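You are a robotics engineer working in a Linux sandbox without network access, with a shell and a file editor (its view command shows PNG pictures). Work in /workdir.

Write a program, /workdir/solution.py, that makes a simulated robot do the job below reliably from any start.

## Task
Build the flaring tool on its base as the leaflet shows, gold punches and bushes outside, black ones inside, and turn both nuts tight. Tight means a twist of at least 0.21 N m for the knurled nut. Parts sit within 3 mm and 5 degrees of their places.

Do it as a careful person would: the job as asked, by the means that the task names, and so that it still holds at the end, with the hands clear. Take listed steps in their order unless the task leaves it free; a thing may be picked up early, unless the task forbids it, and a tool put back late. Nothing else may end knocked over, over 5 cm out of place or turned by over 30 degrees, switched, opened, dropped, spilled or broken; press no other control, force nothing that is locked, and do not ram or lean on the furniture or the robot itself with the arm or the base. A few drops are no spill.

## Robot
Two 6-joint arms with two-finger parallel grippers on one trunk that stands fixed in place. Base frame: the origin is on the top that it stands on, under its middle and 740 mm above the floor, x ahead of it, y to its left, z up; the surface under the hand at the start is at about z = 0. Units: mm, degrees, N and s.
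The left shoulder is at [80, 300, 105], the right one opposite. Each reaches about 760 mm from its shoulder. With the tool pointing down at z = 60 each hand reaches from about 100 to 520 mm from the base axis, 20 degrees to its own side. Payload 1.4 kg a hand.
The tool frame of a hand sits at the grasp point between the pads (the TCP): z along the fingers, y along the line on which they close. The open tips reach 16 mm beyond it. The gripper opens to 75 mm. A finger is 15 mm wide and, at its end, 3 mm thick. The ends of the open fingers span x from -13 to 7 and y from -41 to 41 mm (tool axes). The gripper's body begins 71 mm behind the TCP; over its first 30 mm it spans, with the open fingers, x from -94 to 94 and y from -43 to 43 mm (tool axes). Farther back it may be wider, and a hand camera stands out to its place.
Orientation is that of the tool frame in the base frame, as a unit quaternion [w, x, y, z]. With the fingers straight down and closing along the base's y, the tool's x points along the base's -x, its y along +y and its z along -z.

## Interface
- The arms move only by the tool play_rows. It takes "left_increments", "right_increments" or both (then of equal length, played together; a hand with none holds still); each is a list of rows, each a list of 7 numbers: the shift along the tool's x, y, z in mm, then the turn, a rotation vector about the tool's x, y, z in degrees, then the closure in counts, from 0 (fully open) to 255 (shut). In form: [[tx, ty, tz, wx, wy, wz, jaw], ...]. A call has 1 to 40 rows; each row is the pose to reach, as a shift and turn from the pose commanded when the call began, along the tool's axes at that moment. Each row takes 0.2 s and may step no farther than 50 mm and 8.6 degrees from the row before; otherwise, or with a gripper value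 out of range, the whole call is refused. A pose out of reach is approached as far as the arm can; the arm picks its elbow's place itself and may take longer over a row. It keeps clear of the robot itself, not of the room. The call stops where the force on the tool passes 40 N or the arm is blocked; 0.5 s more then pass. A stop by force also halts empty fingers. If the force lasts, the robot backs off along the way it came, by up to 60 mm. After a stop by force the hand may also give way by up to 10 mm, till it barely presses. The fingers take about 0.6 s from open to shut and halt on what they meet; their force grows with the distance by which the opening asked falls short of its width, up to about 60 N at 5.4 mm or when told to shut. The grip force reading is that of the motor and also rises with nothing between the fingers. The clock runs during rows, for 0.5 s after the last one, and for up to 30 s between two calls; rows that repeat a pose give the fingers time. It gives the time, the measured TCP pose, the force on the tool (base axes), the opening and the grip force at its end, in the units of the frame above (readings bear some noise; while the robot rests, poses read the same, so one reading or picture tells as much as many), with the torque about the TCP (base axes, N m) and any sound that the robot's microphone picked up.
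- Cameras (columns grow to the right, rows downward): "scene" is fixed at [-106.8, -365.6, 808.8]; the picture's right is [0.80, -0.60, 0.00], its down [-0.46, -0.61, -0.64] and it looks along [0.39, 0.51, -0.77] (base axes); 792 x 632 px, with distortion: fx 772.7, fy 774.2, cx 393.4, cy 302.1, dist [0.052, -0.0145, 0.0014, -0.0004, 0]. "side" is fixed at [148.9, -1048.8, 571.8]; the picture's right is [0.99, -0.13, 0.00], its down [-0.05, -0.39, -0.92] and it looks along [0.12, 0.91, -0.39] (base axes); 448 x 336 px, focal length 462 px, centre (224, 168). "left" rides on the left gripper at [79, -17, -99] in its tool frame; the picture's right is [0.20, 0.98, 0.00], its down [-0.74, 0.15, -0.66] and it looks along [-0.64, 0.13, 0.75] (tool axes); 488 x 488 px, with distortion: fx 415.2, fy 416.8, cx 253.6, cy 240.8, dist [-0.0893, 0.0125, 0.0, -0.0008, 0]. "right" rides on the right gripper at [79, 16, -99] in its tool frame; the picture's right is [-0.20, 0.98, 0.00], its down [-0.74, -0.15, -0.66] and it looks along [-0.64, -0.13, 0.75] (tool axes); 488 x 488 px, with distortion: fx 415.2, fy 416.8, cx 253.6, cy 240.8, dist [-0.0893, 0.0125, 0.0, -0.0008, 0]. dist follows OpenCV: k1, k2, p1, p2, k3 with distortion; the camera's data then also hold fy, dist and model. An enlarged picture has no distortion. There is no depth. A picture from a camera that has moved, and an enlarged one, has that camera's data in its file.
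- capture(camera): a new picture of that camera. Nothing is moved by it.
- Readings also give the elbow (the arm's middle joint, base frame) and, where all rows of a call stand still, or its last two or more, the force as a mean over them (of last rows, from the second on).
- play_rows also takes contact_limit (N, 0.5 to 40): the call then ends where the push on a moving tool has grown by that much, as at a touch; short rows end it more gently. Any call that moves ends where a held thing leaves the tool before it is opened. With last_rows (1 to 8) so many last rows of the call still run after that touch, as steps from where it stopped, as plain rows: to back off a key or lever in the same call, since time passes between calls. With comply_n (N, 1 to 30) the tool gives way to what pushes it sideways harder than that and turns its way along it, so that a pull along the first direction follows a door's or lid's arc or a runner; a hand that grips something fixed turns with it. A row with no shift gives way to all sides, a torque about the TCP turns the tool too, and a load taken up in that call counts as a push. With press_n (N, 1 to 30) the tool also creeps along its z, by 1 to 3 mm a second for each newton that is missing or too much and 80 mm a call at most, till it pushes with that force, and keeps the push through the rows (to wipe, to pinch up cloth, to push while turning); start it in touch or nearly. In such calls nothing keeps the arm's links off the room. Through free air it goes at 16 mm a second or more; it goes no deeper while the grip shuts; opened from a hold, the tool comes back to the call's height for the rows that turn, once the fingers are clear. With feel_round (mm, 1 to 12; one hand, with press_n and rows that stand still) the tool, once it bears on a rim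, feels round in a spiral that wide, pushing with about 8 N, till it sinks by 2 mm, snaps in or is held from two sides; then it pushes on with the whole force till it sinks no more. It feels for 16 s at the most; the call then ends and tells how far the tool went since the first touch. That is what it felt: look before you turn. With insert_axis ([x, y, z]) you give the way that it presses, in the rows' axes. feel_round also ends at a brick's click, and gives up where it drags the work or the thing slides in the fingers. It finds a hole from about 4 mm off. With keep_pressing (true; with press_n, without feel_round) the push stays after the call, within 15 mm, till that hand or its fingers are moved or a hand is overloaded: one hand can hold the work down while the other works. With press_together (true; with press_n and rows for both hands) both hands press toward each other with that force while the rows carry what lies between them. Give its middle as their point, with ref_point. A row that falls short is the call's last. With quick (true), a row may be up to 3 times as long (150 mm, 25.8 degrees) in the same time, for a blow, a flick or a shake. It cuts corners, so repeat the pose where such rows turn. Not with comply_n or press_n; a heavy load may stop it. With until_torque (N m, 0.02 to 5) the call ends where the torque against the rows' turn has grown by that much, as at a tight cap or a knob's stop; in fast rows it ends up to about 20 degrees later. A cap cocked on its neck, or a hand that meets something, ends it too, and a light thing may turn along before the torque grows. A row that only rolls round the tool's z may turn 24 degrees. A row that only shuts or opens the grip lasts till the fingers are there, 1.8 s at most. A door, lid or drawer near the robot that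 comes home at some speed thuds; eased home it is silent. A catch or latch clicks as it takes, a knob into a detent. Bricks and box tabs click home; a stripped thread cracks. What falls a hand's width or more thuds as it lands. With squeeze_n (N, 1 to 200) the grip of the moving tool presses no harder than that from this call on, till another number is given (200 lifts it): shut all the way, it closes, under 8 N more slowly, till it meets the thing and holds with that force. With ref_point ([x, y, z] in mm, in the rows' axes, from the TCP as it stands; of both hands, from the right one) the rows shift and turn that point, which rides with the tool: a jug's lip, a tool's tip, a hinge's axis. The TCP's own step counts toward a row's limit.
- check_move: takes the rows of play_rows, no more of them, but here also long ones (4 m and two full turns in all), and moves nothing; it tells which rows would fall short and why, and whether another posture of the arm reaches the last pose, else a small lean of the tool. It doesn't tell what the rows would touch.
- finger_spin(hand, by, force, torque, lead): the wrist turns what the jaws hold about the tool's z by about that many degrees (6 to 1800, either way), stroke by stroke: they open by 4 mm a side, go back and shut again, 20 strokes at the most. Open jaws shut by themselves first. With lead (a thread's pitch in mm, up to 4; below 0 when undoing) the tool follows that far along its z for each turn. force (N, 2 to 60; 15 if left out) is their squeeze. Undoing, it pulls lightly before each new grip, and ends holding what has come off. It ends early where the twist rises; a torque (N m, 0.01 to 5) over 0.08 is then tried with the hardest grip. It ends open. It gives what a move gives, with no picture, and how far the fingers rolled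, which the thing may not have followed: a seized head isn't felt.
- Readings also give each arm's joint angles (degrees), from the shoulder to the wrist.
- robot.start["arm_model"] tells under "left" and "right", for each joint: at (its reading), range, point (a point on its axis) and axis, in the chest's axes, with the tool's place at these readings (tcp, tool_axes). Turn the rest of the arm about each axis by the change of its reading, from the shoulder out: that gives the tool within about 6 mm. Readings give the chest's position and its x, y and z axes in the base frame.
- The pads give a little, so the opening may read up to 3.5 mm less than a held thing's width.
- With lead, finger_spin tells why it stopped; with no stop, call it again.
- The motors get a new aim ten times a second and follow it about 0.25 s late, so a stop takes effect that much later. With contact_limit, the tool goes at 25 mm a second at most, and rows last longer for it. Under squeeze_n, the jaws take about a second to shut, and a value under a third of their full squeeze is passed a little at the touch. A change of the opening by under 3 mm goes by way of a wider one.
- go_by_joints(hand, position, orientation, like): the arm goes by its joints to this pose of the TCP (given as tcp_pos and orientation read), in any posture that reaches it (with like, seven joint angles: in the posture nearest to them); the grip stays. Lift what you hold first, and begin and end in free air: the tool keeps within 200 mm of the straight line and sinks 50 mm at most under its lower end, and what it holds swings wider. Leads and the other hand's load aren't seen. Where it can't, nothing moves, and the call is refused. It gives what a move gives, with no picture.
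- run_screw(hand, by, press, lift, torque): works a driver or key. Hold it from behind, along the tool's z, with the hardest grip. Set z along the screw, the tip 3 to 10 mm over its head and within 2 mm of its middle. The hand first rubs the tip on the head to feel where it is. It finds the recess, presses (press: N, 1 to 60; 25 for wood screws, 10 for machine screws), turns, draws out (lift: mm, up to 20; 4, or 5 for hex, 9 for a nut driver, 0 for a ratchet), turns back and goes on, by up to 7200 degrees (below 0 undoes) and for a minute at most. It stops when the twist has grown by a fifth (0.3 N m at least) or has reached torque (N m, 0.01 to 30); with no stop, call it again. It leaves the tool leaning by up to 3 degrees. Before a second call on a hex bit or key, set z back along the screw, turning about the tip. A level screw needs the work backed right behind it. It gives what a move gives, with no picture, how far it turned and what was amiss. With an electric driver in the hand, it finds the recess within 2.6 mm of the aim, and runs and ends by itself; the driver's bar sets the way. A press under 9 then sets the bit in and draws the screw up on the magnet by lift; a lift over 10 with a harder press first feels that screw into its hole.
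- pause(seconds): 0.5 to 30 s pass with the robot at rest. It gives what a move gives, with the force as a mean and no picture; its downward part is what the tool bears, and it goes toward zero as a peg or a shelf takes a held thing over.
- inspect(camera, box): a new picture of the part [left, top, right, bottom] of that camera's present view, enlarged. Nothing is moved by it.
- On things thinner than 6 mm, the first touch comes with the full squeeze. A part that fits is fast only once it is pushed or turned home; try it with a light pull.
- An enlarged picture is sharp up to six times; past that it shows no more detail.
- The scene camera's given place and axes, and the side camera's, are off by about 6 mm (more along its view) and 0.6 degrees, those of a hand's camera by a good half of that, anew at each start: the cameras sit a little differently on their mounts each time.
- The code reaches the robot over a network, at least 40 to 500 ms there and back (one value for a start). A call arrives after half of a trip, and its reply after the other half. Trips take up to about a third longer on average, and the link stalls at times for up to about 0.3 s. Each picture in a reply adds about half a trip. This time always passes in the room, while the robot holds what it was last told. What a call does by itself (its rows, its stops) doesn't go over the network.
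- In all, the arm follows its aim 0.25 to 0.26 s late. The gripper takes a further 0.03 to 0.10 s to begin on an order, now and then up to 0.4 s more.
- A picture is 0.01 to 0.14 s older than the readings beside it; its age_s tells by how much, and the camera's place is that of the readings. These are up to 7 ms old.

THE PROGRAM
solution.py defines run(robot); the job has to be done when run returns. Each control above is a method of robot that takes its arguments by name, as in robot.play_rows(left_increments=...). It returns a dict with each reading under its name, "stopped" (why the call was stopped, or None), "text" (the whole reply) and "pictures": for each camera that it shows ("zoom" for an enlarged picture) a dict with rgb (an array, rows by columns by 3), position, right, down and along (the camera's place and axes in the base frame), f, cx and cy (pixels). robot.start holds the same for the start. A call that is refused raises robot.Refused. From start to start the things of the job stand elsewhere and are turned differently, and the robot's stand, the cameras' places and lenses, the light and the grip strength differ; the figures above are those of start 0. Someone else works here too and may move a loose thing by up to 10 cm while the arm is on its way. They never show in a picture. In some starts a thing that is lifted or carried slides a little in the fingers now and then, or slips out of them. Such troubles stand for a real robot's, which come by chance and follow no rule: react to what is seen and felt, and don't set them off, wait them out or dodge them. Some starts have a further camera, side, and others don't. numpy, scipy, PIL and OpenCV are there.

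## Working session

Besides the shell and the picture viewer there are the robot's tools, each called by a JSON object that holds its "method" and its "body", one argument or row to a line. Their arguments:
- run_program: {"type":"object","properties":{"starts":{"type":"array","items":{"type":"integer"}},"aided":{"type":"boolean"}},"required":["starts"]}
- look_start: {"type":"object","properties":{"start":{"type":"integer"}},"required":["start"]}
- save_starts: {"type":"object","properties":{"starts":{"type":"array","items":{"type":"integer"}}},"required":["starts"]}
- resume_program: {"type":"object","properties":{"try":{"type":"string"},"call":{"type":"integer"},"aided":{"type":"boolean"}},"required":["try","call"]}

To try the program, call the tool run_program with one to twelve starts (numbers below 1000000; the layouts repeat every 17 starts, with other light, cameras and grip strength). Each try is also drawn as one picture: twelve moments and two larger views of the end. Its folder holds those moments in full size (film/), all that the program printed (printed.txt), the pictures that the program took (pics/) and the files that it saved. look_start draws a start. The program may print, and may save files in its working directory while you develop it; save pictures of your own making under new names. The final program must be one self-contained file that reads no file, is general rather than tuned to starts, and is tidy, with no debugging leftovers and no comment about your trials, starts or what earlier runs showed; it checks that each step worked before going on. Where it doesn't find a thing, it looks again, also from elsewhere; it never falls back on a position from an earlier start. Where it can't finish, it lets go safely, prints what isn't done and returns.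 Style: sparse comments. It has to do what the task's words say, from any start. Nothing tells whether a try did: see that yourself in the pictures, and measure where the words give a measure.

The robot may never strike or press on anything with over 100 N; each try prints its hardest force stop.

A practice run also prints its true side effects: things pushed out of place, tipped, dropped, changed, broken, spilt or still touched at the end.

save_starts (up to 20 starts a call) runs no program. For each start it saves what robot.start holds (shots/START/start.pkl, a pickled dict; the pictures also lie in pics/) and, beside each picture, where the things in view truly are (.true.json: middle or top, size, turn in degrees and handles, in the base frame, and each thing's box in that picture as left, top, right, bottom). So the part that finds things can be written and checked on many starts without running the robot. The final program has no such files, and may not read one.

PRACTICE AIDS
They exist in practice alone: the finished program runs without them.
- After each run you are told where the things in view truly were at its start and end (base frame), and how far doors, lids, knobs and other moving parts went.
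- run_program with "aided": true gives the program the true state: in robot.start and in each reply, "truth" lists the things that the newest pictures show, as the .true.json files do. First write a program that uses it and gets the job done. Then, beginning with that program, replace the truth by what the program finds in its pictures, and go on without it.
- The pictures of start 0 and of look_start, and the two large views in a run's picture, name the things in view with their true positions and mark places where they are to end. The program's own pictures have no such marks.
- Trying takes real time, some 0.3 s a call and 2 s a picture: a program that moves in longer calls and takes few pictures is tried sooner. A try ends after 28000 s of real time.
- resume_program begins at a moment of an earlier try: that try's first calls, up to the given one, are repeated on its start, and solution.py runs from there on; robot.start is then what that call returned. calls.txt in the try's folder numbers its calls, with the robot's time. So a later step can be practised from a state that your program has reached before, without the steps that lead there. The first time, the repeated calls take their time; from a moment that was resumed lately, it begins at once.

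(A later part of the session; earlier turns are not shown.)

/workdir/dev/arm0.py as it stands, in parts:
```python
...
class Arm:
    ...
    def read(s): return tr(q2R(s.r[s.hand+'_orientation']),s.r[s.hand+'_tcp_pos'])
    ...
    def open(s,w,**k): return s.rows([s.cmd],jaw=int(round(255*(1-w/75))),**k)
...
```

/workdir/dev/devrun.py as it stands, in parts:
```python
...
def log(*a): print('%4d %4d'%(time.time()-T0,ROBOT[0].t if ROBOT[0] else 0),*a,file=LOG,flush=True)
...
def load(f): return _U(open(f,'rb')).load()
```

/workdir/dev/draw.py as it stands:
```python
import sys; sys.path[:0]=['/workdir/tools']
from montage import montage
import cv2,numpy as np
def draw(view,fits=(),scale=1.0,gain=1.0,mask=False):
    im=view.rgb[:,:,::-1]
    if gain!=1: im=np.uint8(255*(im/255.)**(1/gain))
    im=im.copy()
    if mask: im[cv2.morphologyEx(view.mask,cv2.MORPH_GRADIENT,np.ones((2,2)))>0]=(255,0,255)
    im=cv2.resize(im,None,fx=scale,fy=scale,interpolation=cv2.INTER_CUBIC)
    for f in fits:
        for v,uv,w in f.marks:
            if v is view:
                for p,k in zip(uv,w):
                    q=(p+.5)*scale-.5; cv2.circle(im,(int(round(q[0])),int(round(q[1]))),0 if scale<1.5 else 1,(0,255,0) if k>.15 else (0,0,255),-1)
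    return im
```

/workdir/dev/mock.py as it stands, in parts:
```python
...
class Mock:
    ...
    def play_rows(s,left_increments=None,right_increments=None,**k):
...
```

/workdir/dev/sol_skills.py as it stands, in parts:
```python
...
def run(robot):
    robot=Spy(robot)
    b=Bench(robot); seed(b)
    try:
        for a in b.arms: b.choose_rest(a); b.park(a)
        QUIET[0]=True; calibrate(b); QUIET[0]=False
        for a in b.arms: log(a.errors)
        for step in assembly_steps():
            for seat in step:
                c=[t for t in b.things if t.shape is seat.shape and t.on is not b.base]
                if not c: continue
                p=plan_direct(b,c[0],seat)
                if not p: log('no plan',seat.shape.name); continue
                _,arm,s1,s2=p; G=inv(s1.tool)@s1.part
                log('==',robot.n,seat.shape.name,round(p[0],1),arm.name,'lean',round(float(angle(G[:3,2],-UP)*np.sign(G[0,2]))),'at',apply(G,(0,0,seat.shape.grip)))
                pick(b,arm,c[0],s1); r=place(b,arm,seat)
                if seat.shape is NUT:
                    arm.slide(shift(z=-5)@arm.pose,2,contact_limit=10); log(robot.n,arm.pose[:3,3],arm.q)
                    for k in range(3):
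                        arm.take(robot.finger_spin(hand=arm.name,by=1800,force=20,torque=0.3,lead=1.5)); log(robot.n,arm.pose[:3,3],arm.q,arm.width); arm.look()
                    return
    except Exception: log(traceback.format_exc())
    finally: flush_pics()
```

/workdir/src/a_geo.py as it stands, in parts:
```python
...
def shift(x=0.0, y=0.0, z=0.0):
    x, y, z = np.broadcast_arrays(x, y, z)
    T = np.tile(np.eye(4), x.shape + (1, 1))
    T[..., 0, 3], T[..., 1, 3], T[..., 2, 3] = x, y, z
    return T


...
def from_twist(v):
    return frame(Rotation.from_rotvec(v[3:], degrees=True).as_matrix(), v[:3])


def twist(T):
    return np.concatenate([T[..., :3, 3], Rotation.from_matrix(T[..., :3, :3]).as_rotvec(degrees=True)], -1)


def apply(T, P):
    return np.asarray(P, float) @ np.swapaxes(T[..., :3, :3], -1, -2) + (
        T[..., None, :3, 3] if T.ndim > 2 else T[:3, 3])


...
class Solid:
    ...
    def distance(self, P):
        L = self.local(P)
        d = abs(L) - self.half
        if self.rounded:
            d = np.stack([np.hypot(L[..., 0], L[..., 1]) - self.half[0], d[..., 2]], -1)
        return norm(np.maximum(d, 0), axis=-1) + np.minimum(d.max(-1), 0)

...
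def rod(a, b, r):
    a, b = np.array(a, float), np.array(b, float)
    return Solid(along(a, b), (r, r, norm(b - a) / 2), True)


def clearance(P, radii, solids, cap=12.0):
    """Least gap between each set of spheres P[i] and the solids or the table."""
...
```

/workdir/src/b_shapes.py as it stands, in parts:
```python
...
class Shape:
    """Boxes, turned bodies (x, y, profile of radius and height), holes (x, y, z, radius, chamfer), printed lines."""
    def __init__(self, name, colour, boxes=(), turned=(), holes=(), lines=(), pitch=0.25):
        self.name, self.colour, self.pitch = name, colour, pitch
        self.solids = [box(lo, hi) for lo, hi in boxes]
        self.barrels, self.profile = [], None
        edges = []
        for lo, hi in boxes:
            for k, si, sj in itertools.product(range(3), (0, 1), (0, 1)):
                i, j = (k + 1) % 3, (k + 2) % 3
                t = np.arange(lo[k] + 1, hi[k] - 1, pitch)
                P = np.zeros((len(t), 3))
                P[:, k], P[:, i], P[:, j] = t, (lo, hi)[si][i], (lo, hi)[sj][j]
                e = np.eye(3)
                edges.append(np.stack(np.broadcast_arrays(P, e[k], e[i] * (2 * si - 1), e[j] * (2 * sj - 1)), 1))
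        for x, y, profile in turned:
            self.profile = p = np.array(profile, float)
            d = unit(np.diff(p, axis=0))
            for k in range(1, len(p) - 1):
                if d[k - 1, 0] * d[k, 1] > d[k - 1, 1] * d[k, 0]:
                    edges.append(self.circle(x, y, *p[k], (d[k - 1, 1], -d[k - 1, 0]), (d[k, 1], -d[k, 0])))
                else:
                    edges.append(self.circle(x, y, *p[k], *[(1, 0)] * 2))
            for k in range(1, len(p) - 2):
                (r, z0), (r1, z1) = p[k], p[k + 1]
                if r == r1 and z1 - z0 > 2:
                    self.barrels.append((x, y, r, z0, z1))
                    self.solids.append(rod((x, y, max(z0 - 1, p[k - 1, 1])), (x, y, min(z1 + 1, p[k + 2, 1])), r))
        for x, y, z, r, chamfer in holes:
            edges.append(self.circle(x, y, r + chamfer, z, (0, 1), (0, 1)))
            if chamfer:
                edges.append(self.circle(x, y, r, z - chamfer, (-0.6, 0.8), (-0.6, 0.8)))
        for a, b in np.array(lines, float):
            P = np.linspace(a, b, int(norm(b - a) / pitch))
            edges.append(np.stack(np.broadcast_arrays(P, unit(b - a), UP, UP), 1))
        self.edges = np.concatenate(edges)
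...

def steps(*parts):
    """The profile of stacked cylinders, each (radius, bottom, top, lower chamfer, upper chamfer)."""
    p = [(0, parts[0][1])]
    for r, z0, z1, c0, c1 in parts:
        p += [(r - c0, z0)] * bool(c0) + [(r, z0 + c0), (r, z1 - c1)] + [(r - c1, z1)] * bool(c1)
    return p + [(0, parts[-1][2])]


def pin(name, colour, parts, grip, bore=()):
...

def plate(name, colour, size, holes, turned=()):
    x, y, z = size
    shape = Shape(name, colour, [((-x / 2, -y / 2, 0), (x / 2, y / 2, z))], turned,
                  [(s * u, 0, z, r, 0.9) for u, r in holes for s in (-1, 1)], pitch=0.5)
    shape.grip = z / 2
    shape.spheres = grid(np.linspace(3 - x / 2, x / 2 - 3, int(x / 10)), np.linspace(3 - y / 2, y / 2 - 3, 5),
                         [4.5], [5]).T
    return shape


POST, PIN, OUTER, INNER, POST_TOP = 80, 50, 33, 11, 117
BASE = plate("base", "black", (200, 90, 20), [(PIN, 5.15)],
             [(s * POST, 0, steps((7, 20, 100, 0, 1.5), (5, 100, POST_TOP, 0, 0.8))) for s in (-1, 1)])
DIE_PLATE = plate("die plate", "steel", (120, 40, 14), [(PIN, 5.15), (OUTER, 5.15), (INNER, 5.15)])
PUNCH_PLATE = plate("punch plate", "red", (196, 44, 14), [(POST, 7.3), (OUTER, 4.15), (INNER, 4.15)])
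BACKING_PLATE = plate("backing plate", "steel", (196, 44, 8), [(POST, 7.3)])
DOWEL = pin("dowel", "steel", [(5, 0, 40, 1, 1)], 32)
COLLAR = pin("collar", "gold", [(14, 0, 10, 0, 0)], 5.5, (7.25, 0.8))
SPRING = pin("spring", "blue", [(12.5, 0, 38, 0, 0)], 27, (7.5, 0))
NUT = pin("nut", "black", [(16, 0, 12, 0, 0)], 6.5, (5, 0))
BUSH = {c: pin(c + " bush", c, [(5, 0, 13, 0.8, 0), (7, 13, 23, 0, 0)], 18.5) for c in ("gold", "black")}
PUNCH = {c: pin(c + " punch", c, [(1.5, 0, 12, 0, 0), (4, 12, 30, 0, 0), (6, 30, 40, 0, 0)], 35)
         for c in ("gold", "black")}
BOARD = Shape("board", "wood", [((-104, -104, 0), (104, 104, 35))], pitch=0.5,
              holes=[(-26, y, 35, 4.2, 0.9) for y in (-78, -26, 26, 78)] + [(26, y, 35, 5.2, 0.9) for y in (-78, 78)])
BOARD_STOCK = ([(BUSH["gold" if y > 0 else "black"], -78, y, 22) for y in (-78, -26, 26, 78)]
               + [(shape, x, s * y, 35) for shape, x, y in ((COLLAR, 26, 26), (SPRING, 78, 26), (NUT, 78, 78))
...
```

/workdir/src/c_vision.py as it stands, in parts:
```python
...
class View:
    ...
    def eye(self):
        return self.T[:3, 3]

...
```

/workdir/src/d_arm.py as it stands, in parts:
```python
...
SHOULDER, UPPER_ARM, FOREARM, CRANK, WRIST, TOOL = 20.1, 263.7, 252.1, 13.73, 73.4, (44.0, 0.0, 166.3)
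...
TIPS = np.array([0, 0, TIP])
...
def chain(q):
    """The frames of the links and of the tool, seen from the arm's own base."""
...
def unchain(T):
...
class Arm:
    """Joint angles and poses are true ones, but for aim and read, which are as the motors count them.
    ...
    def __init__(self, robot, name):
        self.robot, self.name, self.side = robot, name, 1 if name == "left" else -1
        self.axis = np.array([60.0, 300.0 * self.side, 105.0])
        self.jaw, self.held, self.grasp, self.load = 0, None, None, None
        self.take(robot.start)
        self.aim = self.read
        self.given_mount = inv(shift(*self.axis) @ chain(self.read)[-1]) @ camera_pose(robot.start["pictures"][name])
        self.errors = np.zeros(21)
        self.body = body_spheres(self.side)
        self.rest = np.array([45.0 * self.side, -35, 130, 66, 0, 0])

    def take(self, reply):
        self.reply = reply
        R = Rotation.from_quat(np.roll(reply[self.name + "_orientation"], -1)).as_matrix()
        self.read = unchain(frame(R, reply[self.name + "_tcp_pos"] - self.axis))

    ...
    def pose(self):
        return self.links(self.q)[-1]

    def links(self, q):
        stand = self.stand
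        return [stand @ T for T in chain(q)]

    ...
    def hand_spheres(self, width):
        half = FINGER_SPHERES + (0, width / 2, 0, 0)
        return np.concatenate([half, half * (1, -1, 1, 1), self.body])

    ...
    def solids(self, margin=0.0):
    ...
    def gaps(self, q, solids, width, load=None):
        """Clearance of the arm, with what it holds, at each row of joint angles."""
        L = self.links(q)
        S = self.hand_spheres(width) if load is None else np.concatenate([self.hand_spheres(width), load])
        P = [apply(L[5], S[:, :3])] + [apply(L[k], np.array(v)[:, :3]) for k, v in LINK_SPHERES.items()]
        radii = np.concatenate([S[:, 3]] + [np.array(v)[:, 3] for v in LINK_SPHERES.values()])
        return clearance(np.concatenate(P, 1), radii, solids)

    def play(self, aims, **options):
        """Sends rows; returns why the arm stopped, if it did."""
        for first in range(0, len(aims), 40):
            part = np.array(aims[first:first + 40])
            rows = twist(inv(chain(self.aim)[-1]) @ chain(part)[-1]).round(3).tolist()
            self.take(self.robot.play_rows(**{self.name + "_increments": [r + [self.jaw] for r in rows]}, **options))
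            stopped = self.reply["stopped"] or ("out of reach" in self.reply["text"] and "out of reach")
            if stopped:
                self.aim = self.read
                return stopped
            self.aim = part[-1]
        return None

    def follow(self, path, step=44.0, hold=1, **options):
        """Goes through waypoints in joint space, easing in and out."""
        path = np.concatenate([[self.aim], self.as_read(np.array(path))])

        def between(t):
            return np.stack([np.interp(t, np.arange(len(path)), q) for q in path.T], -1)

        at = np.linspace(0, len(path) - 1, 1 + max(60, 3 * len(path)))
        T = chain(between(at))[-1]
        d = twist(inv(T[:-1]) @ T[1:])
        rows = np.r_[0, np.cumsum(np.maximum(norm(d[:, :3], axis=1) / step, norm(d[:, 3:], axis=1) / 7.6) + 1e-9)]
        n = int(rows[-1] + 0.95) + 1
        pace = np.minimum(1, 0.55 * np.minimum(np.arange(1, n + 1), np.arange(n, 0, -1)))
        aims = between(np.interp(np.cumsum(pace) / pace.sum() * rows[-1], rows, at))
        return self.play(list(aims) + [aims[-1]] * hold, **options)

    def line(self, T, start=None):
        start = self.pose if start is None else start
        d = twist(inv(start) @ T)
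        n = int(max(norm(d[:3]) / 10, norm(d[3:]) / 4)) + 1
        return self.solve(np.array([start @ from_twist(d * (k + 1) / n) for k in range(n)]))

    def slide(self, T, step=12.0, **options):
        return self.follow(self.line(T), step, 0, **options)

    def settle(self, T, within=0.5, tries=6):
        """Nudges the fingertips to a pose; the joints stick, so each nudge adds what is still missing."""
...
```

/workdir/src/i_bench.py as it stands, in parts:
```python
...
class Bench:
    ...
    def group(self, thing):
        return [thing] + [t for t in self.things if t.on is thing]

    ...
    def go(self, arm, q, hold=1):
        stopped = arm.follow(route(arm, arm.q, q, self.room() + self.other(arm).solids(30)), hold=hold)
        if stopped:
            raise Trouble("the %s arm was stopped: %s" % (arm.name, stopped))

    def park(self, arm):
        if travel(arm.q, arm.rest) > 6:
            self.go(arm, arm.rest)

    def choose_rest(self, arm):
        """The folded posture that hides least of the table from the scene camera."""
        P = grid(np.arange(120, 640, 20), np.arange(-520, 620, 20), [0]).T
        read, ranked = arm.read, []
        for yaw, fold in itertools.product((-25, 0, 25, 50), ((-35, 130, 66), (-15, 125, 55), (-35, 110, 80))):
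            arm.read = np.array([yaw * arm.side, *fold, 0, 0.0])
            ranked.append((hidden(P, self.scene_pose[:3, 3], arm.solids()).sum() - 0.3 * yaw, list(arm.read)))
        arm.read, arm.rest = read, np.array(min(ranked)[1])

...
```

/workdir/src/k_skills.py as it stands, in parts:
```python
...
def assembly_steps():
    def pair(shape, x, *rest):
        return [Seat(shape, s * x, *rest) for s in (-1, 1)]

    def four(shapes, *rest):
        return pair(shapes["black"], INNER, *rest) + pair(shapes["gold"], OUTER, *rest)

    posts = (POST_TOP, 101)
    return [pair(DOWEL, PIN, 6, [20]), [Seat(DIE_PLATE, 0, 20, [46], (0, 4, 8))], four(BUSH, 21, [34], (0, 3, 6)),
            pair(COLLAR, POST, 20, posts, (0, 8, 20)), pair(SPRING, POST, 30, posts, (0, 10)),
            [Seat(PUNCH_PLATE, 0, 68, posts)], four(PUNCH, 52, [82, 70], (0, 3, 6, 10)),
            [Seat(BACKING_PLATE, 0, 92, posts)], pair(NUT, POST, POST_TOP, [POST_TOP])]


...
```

View /workdir/viz/m1.png

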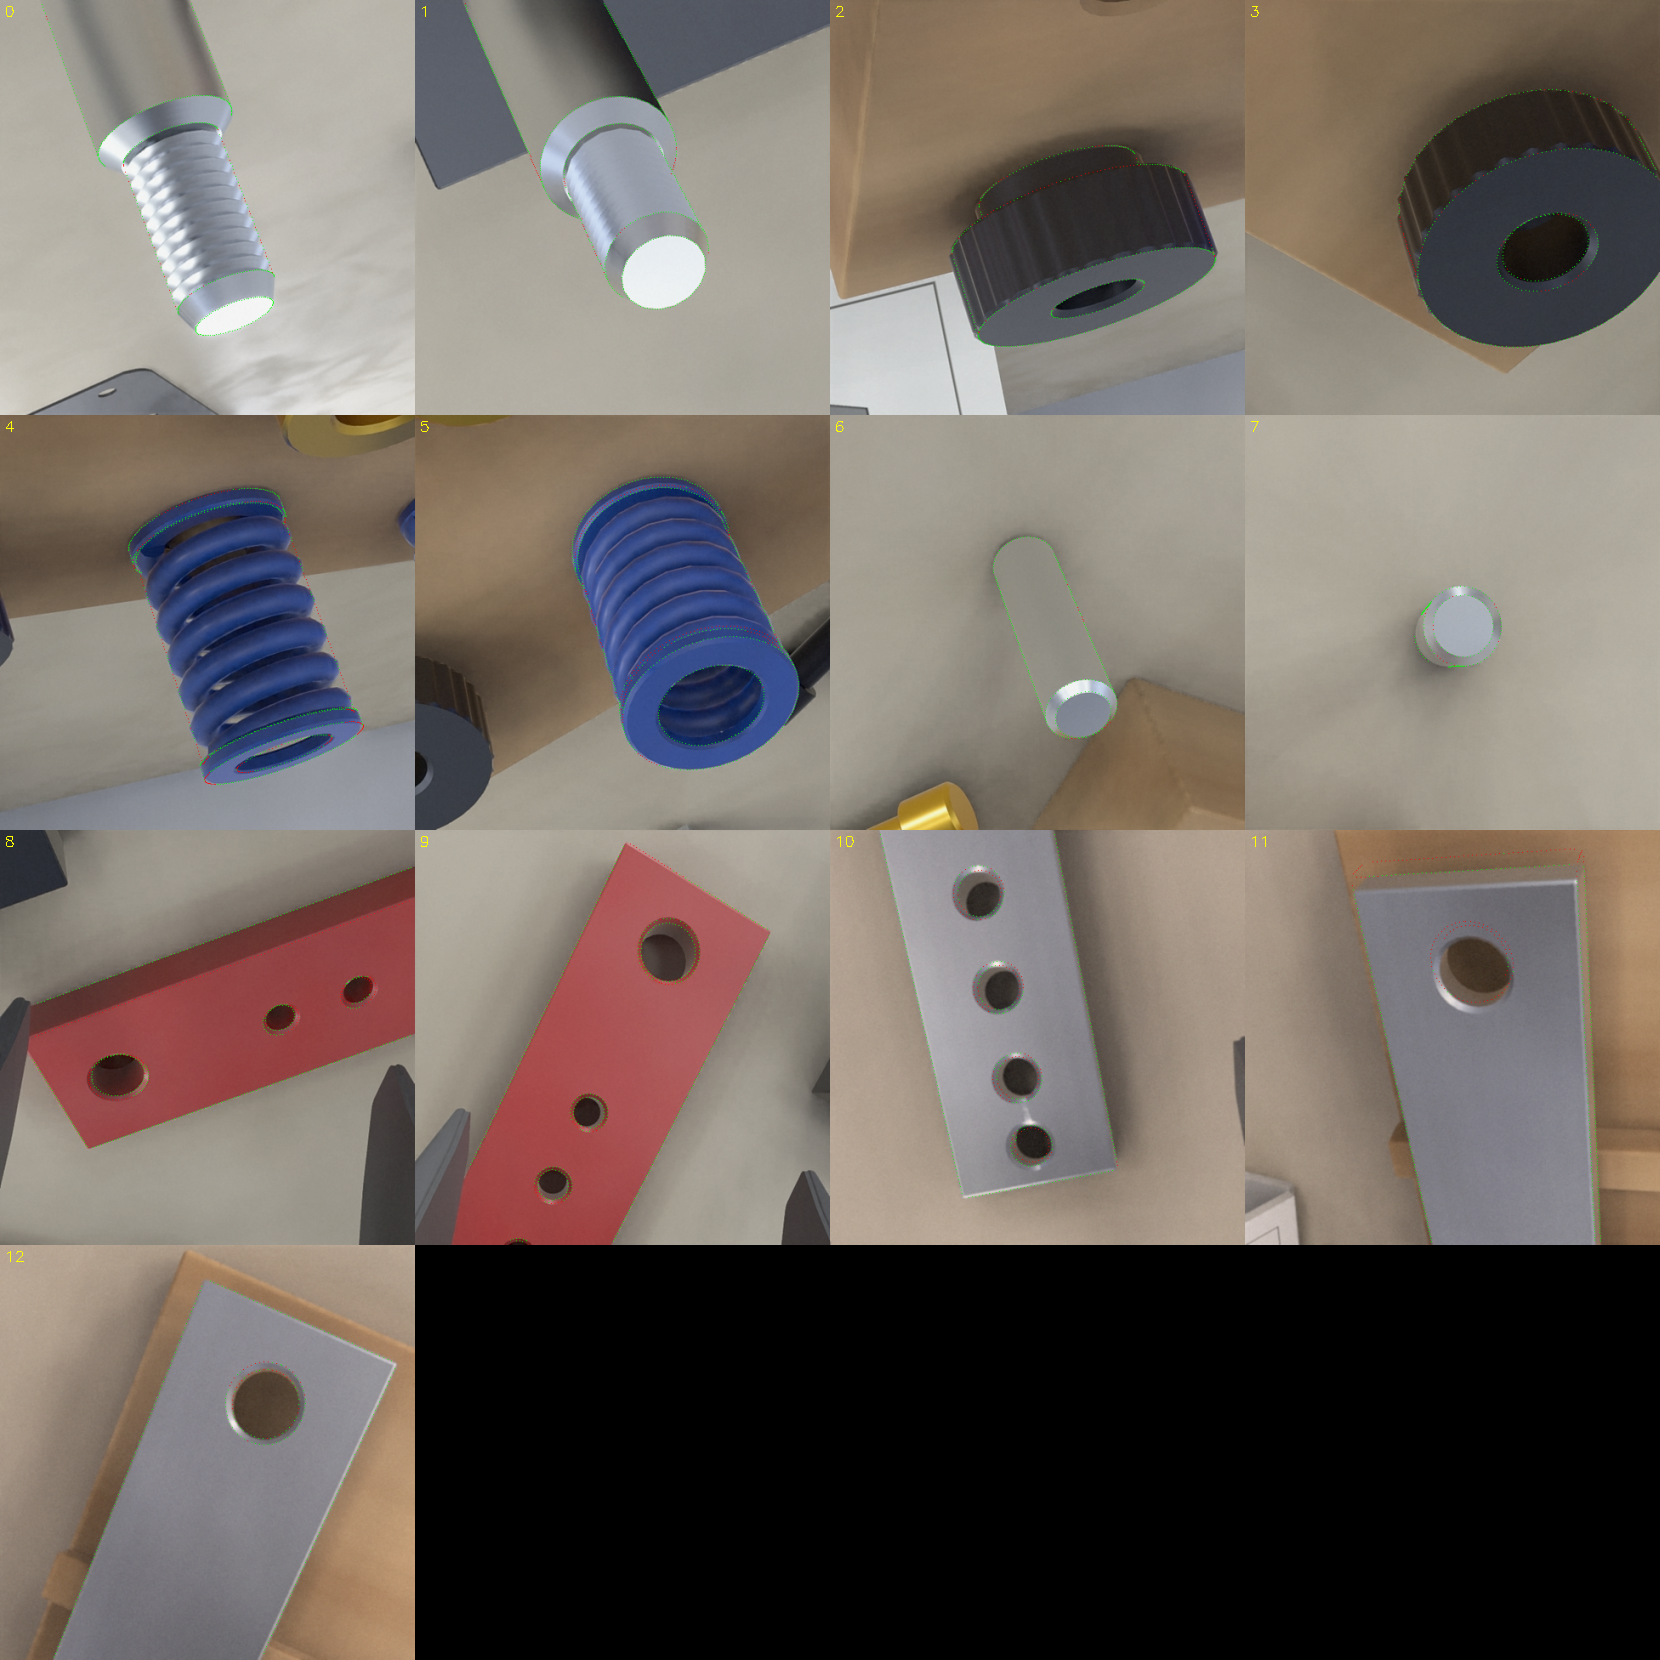

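```bash
cd /workdir && sed -i '/^im=cv2.imread/d; /^ims.append(cv2.resize(im\[0:260/d' /tmp/c2b.py && python3 /tmp/c2.py 2>&1 | grep -v -i warn
```

```text
  a = np.arange(0, 2 * np.pi, self.pitch / r)
[np.float64(0.71), np.float64(0.6), np.float64(0.56)]
82.87568419717313 [363.8 229.3   2.4]
punch [0.45, 1.85, 12.85, 2.4, 13.45, 0.8, 0.3] 0.471
[[ 14.6  18.7 110.7  75.8  21.9 -43.4]
 [ 14.6  16.  105.7  83.4  22.  -43.5]
 [-12.2  14.4  98.9  63.3 -37.5 -33.2]
 [-12.2  16.  105.   55.6 -37.5 -33.3]]
[12.  12.  12.  12.  12.  12.  12.  12.  12.  12.  12.  12.  12.  12.  12.  12.  12.  12.  12.  12.  12.  12.  12.  12.  12.  12.  12.  12.  12.  12.  12.  11.7  8.5  5.4  2.2 -0.9]
[[286.5 286.7 286.8 286.9 287.  287.  287.  287.  286.9 286.8 286.7 286.5 286.5 287.1 289.7 294.4 301.  309.3 319.1 330.1 342.  354.5 367.2 379.8 379.8 380.  380.1 380.2 380.3 380.3 380.3 380.3
  380.2 380.1 380.  379.8]
 [267.5 267.5 267.5 267.6 267.6 267.6 267.6 267.6 267.6 267.5 267.5 267.5 267.5 273.  279.3 286.  292.8 299.2 305.1 310.  313.7 316.  316.9 316.1 316.1 316.1 316.  316.  316.  316.  316.  316.
  316.  316.  316.1 316.1]
 [ 67.7  70.8  74.   77.1  80.3  83.5  86.7  89.8  93.   96.3  99.5 102.7 102.7  93.6  86.   80.   75.9  73.6  73.4  75.2  79.1  85.1  93.  102.9 102.9  99.7  96.5  93.3  90.1  86.9  83.7  80.5
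   77.3  74.2  71.   67.9]]
[[-39.8   9.9 121.6  57.3 -25.8  76.3]
 [-17.    5.5 117.7  30.9  33.1  83. ]
 [-17.    8.5 122.9  22.6  33.1  83. ]]
[-0.   4.1 10.  12.   9.4  8.   8.3 11.  12.  12.  12.  12.  12.  12.  12.  12.  12.  12.  12.  12.  12.  12.  12.   9.6]
[[320.4 323.5 327.9 333.5 340.3 348.3 357.2 366.9 377.2 387.8 398.4 408.7 408.7 408.9 409.1 409.2 409.3 409.3 409.3 409.3 409.2 409.1 408.9 408.7]
 [228.7 221.8 213.7 204.7 195.2 185.3 175.6 166.3 157.6 149.9 143.3 137.9 137.9 137.9 137.8 137.8 137.8 137.8 137.8 137.8 137.8 137.8 137.9 137.9]
 [ 51.5  43.1  36.6  32.   29.6  29.5  31.6  36.   42.7  51.6  62.6  75.4  75.4  72.2  69.   65.8  62.6  59.4  56.2  53.   49.8  46.7  43.6  40.4]]
```

```bash
cd /workdir && cat > solution.py <<'EOF'
import sys; sys.path.insert(0,'/workdir/dev')
from devrun import *
from k_skills import *
import re
def run(robot):
    a=Arm(robot,'left'); o=Arm(robot,'right'); rng=np.random.default_rng(1); out=[]
    q0=np.array([0,0,85,70,0,0.]); a.follow([q0],hold=3)
    for k in range(330):
        if k<200: q=rng.uniform((-20,-69,100,-20,-70,-115),(20,30,165,86,70,115))
        else: q=rng.uniform((-100,-40,30,0,-60,-115),(-60,70,140,86,60,115))
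        if k==200: o.follow([o.rest],hold=1)
        Q=np.linspace(q0,q,41)[1:]
        rows=twist(inv(chain(a.aim)[-1])@chain(Q)[-1]).round(3).tolist()
        try: t=robot.check_move(left_increments=[r+[0] for r in rows])['text']
        except robot.Refused as e: t='REFUSED '+str(e)
        out.append((Q,t))
    pickle.dump(out,open('self.pkl','wb'))
    for goal in (np.array([0,-20,85,120,0,0.]),np.array([0,-35,160,70,0,0.])):
        a.aim=a.read if a.read is None else a.aim
        Q=np.linspace(q0,goal,21)[1:]; T0=chain(a.aim)[-1]
        rows=twist(inv(T0)@chain(Q)[-1]).round(3).tolist()
        r=robot.play_rows(left_increments=[x+[0] for x in rows]); a.take(r); log([l for l in r['text'].split('\n') if 'reach' in l],r['stopped'],r['time_s'],a.read,chain(a.read)[-1][:3,3])
        q1=a.read; Q=np.linspace(q1,q0,16)[1:]
        rows=twist(inv(chain(q1)[-1])@chain(Q)[-1]).round(3).tolist()
        r=robot.play_rows(left_increments=[x+[0] for x in rows+rows[-1:]*3]); a.take(r); log([l for l in r['text'].split('\n') if 'reach' in l],r['stopped'],a.read,twist(inv(chain(q0)[-1])@chain(a.read)[-1]))
        a.aim=a.read; a.follow([q0],hold=3)
EOF
```

```text
(no output)
```

{"method": "run_program", "body": {
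  "starts": [1]
}}

```text
start 1: the program ran to its end; ended at 55 s after 338 calls; force stops 0; side effects: none; picture: runs/021_start1/film.png
truly, at the start (base frame, mm): tool base middle [467.0, -111.0, 58.0], turned -120.0 degrees; die plate middle [336.0, -173.0, 7.0], turned 95.0 degrees; punch plate middle [165.0, -409.0, 13.0], turned -106.0 degrees; backing plate middle [393.0, -467.0, 26.0], turned -112.0 degrees; gold die bush middle [317.0, 208.0, 34.0], turned -90.0 degrees; gold punch middle [224.0, 9.0, 5.0], turned 161.0 degrees; black die bush middle [317.0, 104.0, 34.0], turned -90.0 degrees; black punch middle [192.0, 135.0, 5.0], turned 92.0 degrees; black die bush middle [317.0, 52.0, 34.0], turned -90.0 degrees; black punch middle [134.0, -6.0, 5.0], turned 150.0 degrees; gold die bush middle [317.0, 156.0, 34.0], turned -90.0 degrees; gold punch middle [493.0, 312.0, 5.0], turned 143.0 degrees; dowel pin middle [267.0, 268.0, 20.0], turned 91.0 degrees; brass collar middle [421.0, 156.0, 40.0], turned -90.0 degrees; die spring middle [473.0, 156.0, 54.0], turned -90.0 degrees; dowel pin middle [263.0, 59.0, 20.0], turned -21.0 degrees
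truly, at the end (base frame, mm): tool base middle [467.0, -111.0, 58.0], turned -120.0 degrees; die plate middle [336.0, -173.0, 7.0], turned 95.0 degrees; punch plate middle [165.0, -409.0, 13.0], turned -106.0 degrees; backing plate middle [393.0, -467.0, 26.0], turned -112.0 degrees; gold die bush middle [317.0, 208.0, 34.0], turned -90.0 degrees; gold punch middle [224.0, 9.0, 5.0], turned 161.0 degrees; black die bush middle [317.0, 104.0, 34.0], turned -90.0 degrees; black punch middle [192.0, 135.0, 5.0], turned 92.0 degrees; black die bush middle [317.0, 52.0, 34.0], turned -90.0 degrees; black punch middle [134.0, -6.0, 5.0], turned 150.0 degrees; gold die bush middle [317.0, 156.0, 34.0], turned -90.0 degrees; gold punch middle [493.0, 312.0, 5.0], turned 143.0 degrees; dowel pin middle [267.0, 268.0, 20.0], turned 91.0 degrees; brass collar middle [421.0, 156.0, 40.0], turned -90.0 degrees; die spring middle [473.0, 156.0, 54.0], turned -90.0 degrees; dowel pin middle [263.0, 59.0, 20.0], turned -21.0 degrees
```

```bash
cd /workdir && D=$(ls -d runs/* | tail -1); cat $D/log.txt | cut -c1-400; cat > /tmp/s1.py <<EOF
import sys; sys.path[:0]=['/workdir/dev']
from truth import *
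import re,collections
np.set_printoptions(linewidth=200,suppress=True,precision=0)
out=pickle.load(open('$D/self.pkl','rb'))
c=collections.Counter(re.sub(r'[\d.]+','',t.split('(')[1].split(';')[0]) if '(' in t else t[:60] for Q,t in out); print(c)
print([t for Q,t in out if '(' in t][:2])
EOF
python3 /tmp/s1.py
```

```text
  47    0 ['left hand out of reach, approached as far as the arm can: row 8 (row 8: joint 4 at its end (1 is at the shoulder); short by 12.0 mm and 2.0 degrees)'] None 39.7 [ 0.  -7.4 85.3 87.3 -0.   0. ] [232.    0.  128.4]
  49    0 [] None [ 0.2 -0.  85.  70.5  0.1  0.1] [ 2.2  1.2 -0.2 -0.   0.5 -0.1]
  51    0 ["left hand out of reach, approached as far as the arm can: row 13 (row 13: the arm would meet the robot's body; short by 6.0 mm and 1.0 degrees)"] None 48.8 [  0.2 -21.9 132.7  69.7  -0.    0.2] [125.9   0.6 -25.5]
  52    0 [] None [-0.6 -0.  84.6 70.1 -0.2 -0.2] [-1.8 -2.8 -1.8  0.1 -0.4  0.3]
Counter({'every row is in reach': 273, "row : the arm would meet the robot's body": 40, 'row : the arm would meet the other arm': 11, 'row : joint  at its end ': 6})
["left hand would fall short: row 35, 36, 37, 38, 39, 40 (row 35: the arm would meet the robot's body; short by 5.0 mm and 1.0 degrees; no clear posture reaches the last pose from here; it does with the tool turned by [25.0, 9.0, -14.0] degrees about the base axes)", "left hand would fall short: row 28, 29, 30, 31, 32, 33, 34, 35, 36, 37, 38, 39, 40 (row 28: the arm would meet the robot's body; short by 7.0 mm and 2.0 degrees; no clear posture reaches the last pose from here)"]
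```

```bash
cd /workdir && cat >> /tmp/s1.py <<'EOF'
from mock import Mock
m=Mock(1); a=Arm(m,'left'); o=Arm(m,'right'); o.read=o.rest
S=a.hand_spheres(75); nf=2*len(FINGER_SPHERES)
def feats(q):
    L=a.links(q); P=apply(L[5],S[:,:3]); r=S[:,3]
    Pl=np.concatenate([apply(L[k],np.array(v)[:,:3]) for k,v in LINK_SPHERES.items()]); rl=np.concatenate([np.array(v)[:,3] for v in LINK_SPHERES.values()])
    col=rod((60,300,0),(60,300,110),1); up=rod(L[1][:3,3],L[2][:3,3],1); pole=rod((0,0,0),(0,0,110),1); pole2=rod((0,0,60),(-170,0,560),1)
    f=[(s.distance(P)-r).min() for s in (col,up,pole,pole2)]+[(s.distance(Pl)-rl).min() for s in (pole,pole2)]
    f.append(min(min((s.distance(P)-r).min(),(s.distance(Pl)-rl).min()) for s in o.solids()))
    return f
ok=[]
for k,(Q,t) in enumerate(out):
    mm=re.search(r'\(row (\d+): (.{28})',t); n=int(mm.group(1))-1 if mm else 40
    ok+=[feats(q) for q in Q[max(0,n-20):n:2]]
    if mm and (k%2 or 'meet the r' not in t): print(mm.group(2)[-9:],Q[n],np.array(feats(Q[n-1])),a.links(Q[n])[-1][:3,3])
print(np.sort(ok,0)[[0,3,10,30]])
EOF
python3 /tmp/s1.py | tail -n +3
```

```text
the robot [-11. -53. 147.  71.  46.  -6.] [ 63.  47. 162. 172. 255. 257. 347.] [100. 167. 117.]
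the robot [ -8.  -4. 132.  79. -34.  -3.] [ 88.  25. 317. 321. 259. 263. 400.] [169. 377.  94.]
the robot [ 16. -34. 141.  49.  34.  24.] [ 50.  34. 313. 323. 251. 215. 356.] [250. 272.  91.]
the robot [-16. -46. 160.  58.  49. -98.] [ 59.  47. 143. 145. 257. 260. 327.] [120. 124.  93.]
the robot [ -5.  19. 145.  82. -50.  58.] [ 49.  45. 313. 317. 264. 269. 419.] [155. 443.  94.]
the robot [ 14.  21. 140.  84.  32.  74.] [ 56.  40. 252. 253. 277. 282. 446.] [105. 258.  48.]
the robot [ -2.  14. 135.  76.  -5.  38.] [ 45.  49. 291. 291. 265. 270. 418.] [129. 341.  41.]
the robot [-16. -30. 147.  65. -13.  68.] [ 63.  44. 264. 266. 257. 260. 402.] [185. 344.  49.]
the robot [ 17. -15. 151.  64. -47. -57.] [ 45.  46. 280. 280. 260. 254. 379.] [102. 413.  33.]
the robot [ 13.  12. 137.  77.  15. -29.] [ 50.  44. 267. 267. 272. 276. 430.] [134. 251.  54.]
the robot [ -7. -38. 137.  80. -31.  13.] [ 60.  32. 311. 311. 255. 257. 400.] [141. 385. 121.]
the robot [ 15.  -1. 137.  84. -33.  20.] [ 62.  42. 350. 356. 267. 270. 407.] [ 96. 416. 102.]
the robot [  9.  19. 141.  67.  -7.  46.] [ 36.  47. 300. 303. 272. 278. 438.] [103. 359.   7.]
the robot [  7. -54. 148.  49. -36. -30.] [ 58.  40. 289. 293. 247. 230. 376.] [206. 399. 103.]
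(1 is at  [-85. -28.  48.  79.  32. -64.] [380. 204. 408. 176. 263. 266. 306.] [-51. 175. 537.]
the other [-89.  27.  67.  25. -32.  -6.] [430. 262. 168. 170. 204. 127.  -3.] [ 151. -256.  237.]
the other [-76.  23.  89.   5.  51. -76.] [415. 267. 189. 124. 198. 175. -18.] [  28. -221.  239.]
the other [-86.  52.  77.   7. -26. -25.] [452. 271. 173. 187. 121. 106. -21.] [ 151. -282.  -36.]
the other [ -81.   10.   70.   65.   31. -103.] [376. 219. 190. 107. 231. 174.  16.] [   6. -130.  314.]
the robot [-61.  10. 129.  76.  -6. -15.] [ 97.  55. 154. 154. 170. 182. 264.] [114. 215.  47.]
the robot [-62.  36. 130.  75.  18.   5.] [ 52.  39. 110. 128. 160. 164. 265.] [ 52. 217.  20.]
(1 is at  [-60.  46. 118.  74. -30.  91.] [139. 143. 172. 172. 169. 170. 251.] [252. 211. -33.]
the robot [-77.  62.  48.  48.  17.  48.] [444. 241. 234. 238. 131. 133.  -2.] [ 175. -254.  -37.]
the other [-75.  20.  81.  38.  44. -70.] [399. 253. 162. 120. 206. 189.  -2.] [  35. -181.  231.]
the other [-89.  46.  56.  42. -30.  58.] [431. 250. 198. 189. 155. 109. -20.] [ 180. -258.  122.]
(1 is at  [-87. -25.  87.  53.  35.  91.] [346. 233. 253. 112. 262. 204. 120.] [ 17. -11. 412.]
(1 is at  [-69.  23. 135.  54. -37.  92.] [120. 132. 127. 129. 125. 129. 242.] [249. 181.  -9.]
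the other [-87.  15.  66.  54.   9.  41.] [359. 236. 188. 149. 224. 147.  13.] [  86. -167.  258.]
the other [-84.  62.  54.  36. -44.  14.] [412. 256. 185. 188. 112. 102. -14.] [ 237. -234.   -9.]
(1 is at  [-65.  34. 103.  59. -18. 108.] [255. 219. 175. 180. 160. 171. 197.] [281.  34. -28.]
the other [-83.  68.  46.  54. -35. -38.] [435. 234. 160. 176.  98.  99.   1.] [ 201. -209.  -68.]
the other [ -81.   44.   46.   46.    3. -102.] [475. 242. 252. 236. 169. 145. -19.] [ 101. -321.  187.]
(1 is at  [-71.   8.  84.  84. -10. 111.] [261. 196. 181. 186. 235. 200. 181.] [235.   8. 186.]
the robot [-85.  62.  67.  67. -38.  -2.] [298. 186.  97.  99. 113. 101.  20.] [195. -72. -62.]
the robot [-79.  27.  99.  60.  17.  15.] [208. 155.  48.  53. 112. 126. 120.] [84. -8. 16.]
the other [-92.  23.  38.  43.   4.  99.] [487. 245. 332. 169. 211. 151.   8.] [  73. -246.  467.]
the robot [-89.  32. 118.  54.  -4. -25.] [171. 147.  23.  27.  39.  49. 136.] [ 56.  98. -56.]
[[ -2.  27.  29.  31.  33.  45.  -3.]
 [ 36.  34.  41.  41.  60.  66.  -1.]
 [ 52.  40.  56.  59.  82.  82.  16.]
 [ 63.  49.  78.  79. 107. 108.  38.]]
```

```bash
cd /workdir
python3 - <<'EOF'
p='/workdir/src/b_shapes.py'; s=open(p).read()
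a=s.index('def steps('); b=s.index('def plate(')
s=s[:a]+'''def pin(name, colour, side, grip, bore=()):
    """A turned part; side lists radius and height from the bottom up, grip is where the jaws take it."""
    top = side[-1][1]
    shape = Shape(name, colour, turned=[(0, 0, [(0, 0)] + side + [(0, top)])], holes=[(0, 0, top, *bore)] if bore else [])
    shape.grip = grip
    shape.spheres = np.c_[shape.hull[::2] * (0.95, 0.95, 1), np.full(len(shape.hull) // 2, 1.5)]
    return shape


'''+s[b:]
a=s.index('BASE = plate('); b=s.index('BOARD = Shape(')
s=s[:a]+'''BASE = plate("base", "black", (200, 90, 20), [(PIN, 5.15)],
             [(s * POST, 0, [(0, 20), (7, 20), (7, 97), (5, 98.8), (5, 114.5), (4, POST_TOP), (0, POST_TOP)])
              for s in (-1, 1)])
DIE_PLATE = plate("die plate", "steel", (120, 40, 14), [(PIN, 5.15), (OUTER, 5.15), (INNER, 5.15)])
PUNCH_PLATE = plate("punch plate", "red", (196, 44, 14), [(POST, 7.3), (OUTER, 4.15), (INNER, 4.15)])
BACKING_PLATE = plate("backing plate", "steel", (196, 44, 8), [(POST, 7.3)])
DOWEL = pin("dowel", "steel", [(3.85, 0), (5, 1.15), (5, 38.85), (3.85, 40)], 32)
COLLAR = pin("collar", "gold", [(14, 0), (14, 9.5), (13.5, 10)], 5.5, (7.25, 0.9))
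SPRING = pin("spring", "blue", [(12.5, 0), (12.5, 1.9), (12, 1.9), (12, 35.8), (12.5, 35.8), (12.5, 38)], 27, (7.5, 0))
NUT = pin("nut", "black", [(10.4, 0), (10.4, 5), (15.6, 5), (15.6, 16)], 10.5, (5.2, 0.9))
BUSH = {c: pin(c + " bush", c, [(4.2, 0), (5, 0.8), (5, 13), (7, 13), (7, 22.2), (6.2, 23)], 18.5, (1.3, 0))
        for c in ("gold", "black")}
PUNCH = {c: pin(c + " punch", c, [(0.5, 0), (1.5, 1.9), (1.5, 12.3), (2.6, 12.3), (4, 13.5), (4, 30), (6, 30),
                                  (6, 39.2), (5.2, 40)], 35) for c in ("gold", "black")}
'''+s[b:]
s=s.replace('''                    self.solids.append(rod((x, y, max(z0 - 1, p[k - 1, 1])), (x, y, min(z1 + 1, p[k + 2, 1])), r))''','''                    self.solids.append(rod((x, y, p[k - 1, 1] if k > 3 or r != 12 else 0), (x, y, p[k + 2, 1]), r))''')
s=s.replace("p[k - 1, 1] if k > 3 or r != 12 else 0","p[k - 1, 1]").replace("[(12.5, 0), (12.5, 1.9), (12, 1.9),","[(12.5, 0), (12.5, 2.2), (12, 2.2),")
s=s.replace("        self.barrels, self.profile = [], None\n","        self.barrels = []\n").replace("self.profile = p = np.array","p = np.array")
open(p,'w').write(s)

p='/workdir/src/d_arm.py'; s=open(p).read()
s=s.replace('''        return clearance(np.concatenate(P, 1), radii, solids)
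''','''        gap = clearance(np.concatenate(P, 1), radii, solids)
        folded = q[:, 2] > 110
        own = apply(inv(L[1][folded]) @ L[5][folded], S[:, :3])
        own[..., 2] -= own[..., 2].clip(-60, UPPER_ARM)
        gap[folded] = np.minimum(gap[folded], (norm(own, axis=2) - S[:, 3]).min(1) - 54)
        return gap
''')
s=s.replace('''            if stopped:
                self.aim = self.read
                return stopped
            self.aim = part[-1]
        return None
''','''            if stopped:
                self.aim = self.stopped_at(np.concatenate([[self.aim], part]), stopped)
                return stopped
            self.aim = part[-1]
        return None

    def stopped_at(self, aims, why):
        """A stop at a touch leaves the command on the rows' line; any other leaves it near the reading."""
        q = np.concatenate([np.linspace(a, b, 12) for a, b in zip(aims, aims[1:])])
        miss = norm(apply(chain(q)[-1], TIPS[None])[:, 0] - apply(chain(self.read)[-1], TIPS), axis=1)
        if "contact" in why and miss.min() < 6:
            self.doubt[:3, :3] += 0.5 * np.eye(3)
            return q[miss.argmin()]
        self.lose_track()
        return self.aim

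    def lose_track(self):
        self.aim, self.doubt = self.read, np.diag([9.0] * 3 + [0.6] * 3)
        self.doubt_at = chain(self.aim)[-1][:3, 3]

    def resync(self):
        """After a free move: weighs the reading against the pose that is believed to be commanded."""
        A, R = chain(self.aim)[-1], chain(self.read)[-1]
        lever = np.eye(6)
        lever[:3, 3:] = np.radians(np.cross(np.eye(3), A[:3, 3] - self.doubt_at)).T
        about = shift(*A[:3, 3])
        miss = twist(inv(about) @ R @ inv(A) @ about)
        doubt = lever @ self.doubt @ lever.T + np.diag([0.01 + 20 * (norm(miss[:3]) > 8)] * 3 + [0.0005] * 3)
        gain = doubt @ inv(doubt + np.diag([3.0] * 3 + [0.25] * 3))
        self.aim = unchain(about @ from_twist(gain @ miss) @ inv(about) @ A)
        self.doubt, self.doubt_at = doubt - gain @ doubt, A[:3, 3]
''')
s=s.replace("        self.aim = self.read\n        self.given_mount","        self.lose_track()\n        self.given_mount")
s=s.replace("[45.0 * self.side, -35, 130, 66, 0, 0]","[45.0 * self.side, -33, 120, 70, 0, 0]")
open(p,'w').write(s)
p='/workdir/src/i_bench.py'; s=open(p).read()
s=s.replace('''(arm.name, stopped))
''','''(arm.name, stopped))
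        log('   go',arm.name,twist(inv(chain(arm.aim)[-1]) @ chain(arm.read)[-1]),np.sqrt(np.diag(arm.doubt)))
        if arm.held is None:
            arm.resync()
''')
s=s.replace("((-35, 130, 66), (-15, 125, 55), (-35, 110, 80))","((-33, 120, 70), (-15, 120, 58), (-35, 110, 80))")
open(p,'w').write(s)
p='/workdir/src/k_skills.py'; s=open(p).read()
s=s.replace("posts = (POST_TOP, 101)","posts = (POST_TOP, 99)")
open(p,'w').write(s)
EOF
python3 - <<'EOF'
import sys; sys.path[:0]=['/workdir/dev']
from mock import *
a=Arm(Mock(0),'left'); q=np.array([a.rest,[0,-15,120,58,0,0],[0,-35,110,80,0,0],[0,-15,100,75,0,0],[0,-35,130,66,0,0]]); print(a.gaps(q,[],75),a.links(q)[-1][:,:3,3]); print([ (s.T[2,3],s.half) for s in BASE.solids+PUNCH['gold'].solids+SPRING.solids+NUT.solids])
EOF
sed -i 's/b.choose_rest(a); //' dev/sol_skills.py; sed -i 's/^                log(.==.,/                save(b); log("==",/' dev/sol_skills.py; cp dev/sol_skills.py solution.py
```

```text
[12.        12.        12.        12.        -8.9400668] [[180.9603807  420.9603807  160.89025471]
 [291.89157814 300.         112.03652464]
 [211.33707686 300.         206.35332375]
 [291.23452846 300.         200.37298777]
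 [214.46307142 300.         118.30792072]]
[(np.float64(10.0), array([100.,  45.,  10.])), (np.float64(59.4), array([ 7. ,  7. , 39.4])), (np.float64(107.0), array([ 5.,  5., 10.])), (np.float64(59.4), array([ 7. ,  7. , 39.4])), (np.float64(107.0), array([ 5.,  5., 10.])), (np.float64(6.15), array([1.5 , 1.5 , 6.15])), (np.float64(21.15), array([4.  , 4.  , 8.85])), (np.float64(35.0), array([6., 6., 5.])), (np.float64(1.1), array([12.5, 12.5,  1.1])), (np.float64(19.0), array([12. , 12. , 16.8])), (np.float64(36.9), array([12.5, 12.5,  1.1])), (np.float64(2.5), array([10.4, 10.4,  2.5])), (np.float64(10.5), array([15.6, 15.6,  5.5]))]
```

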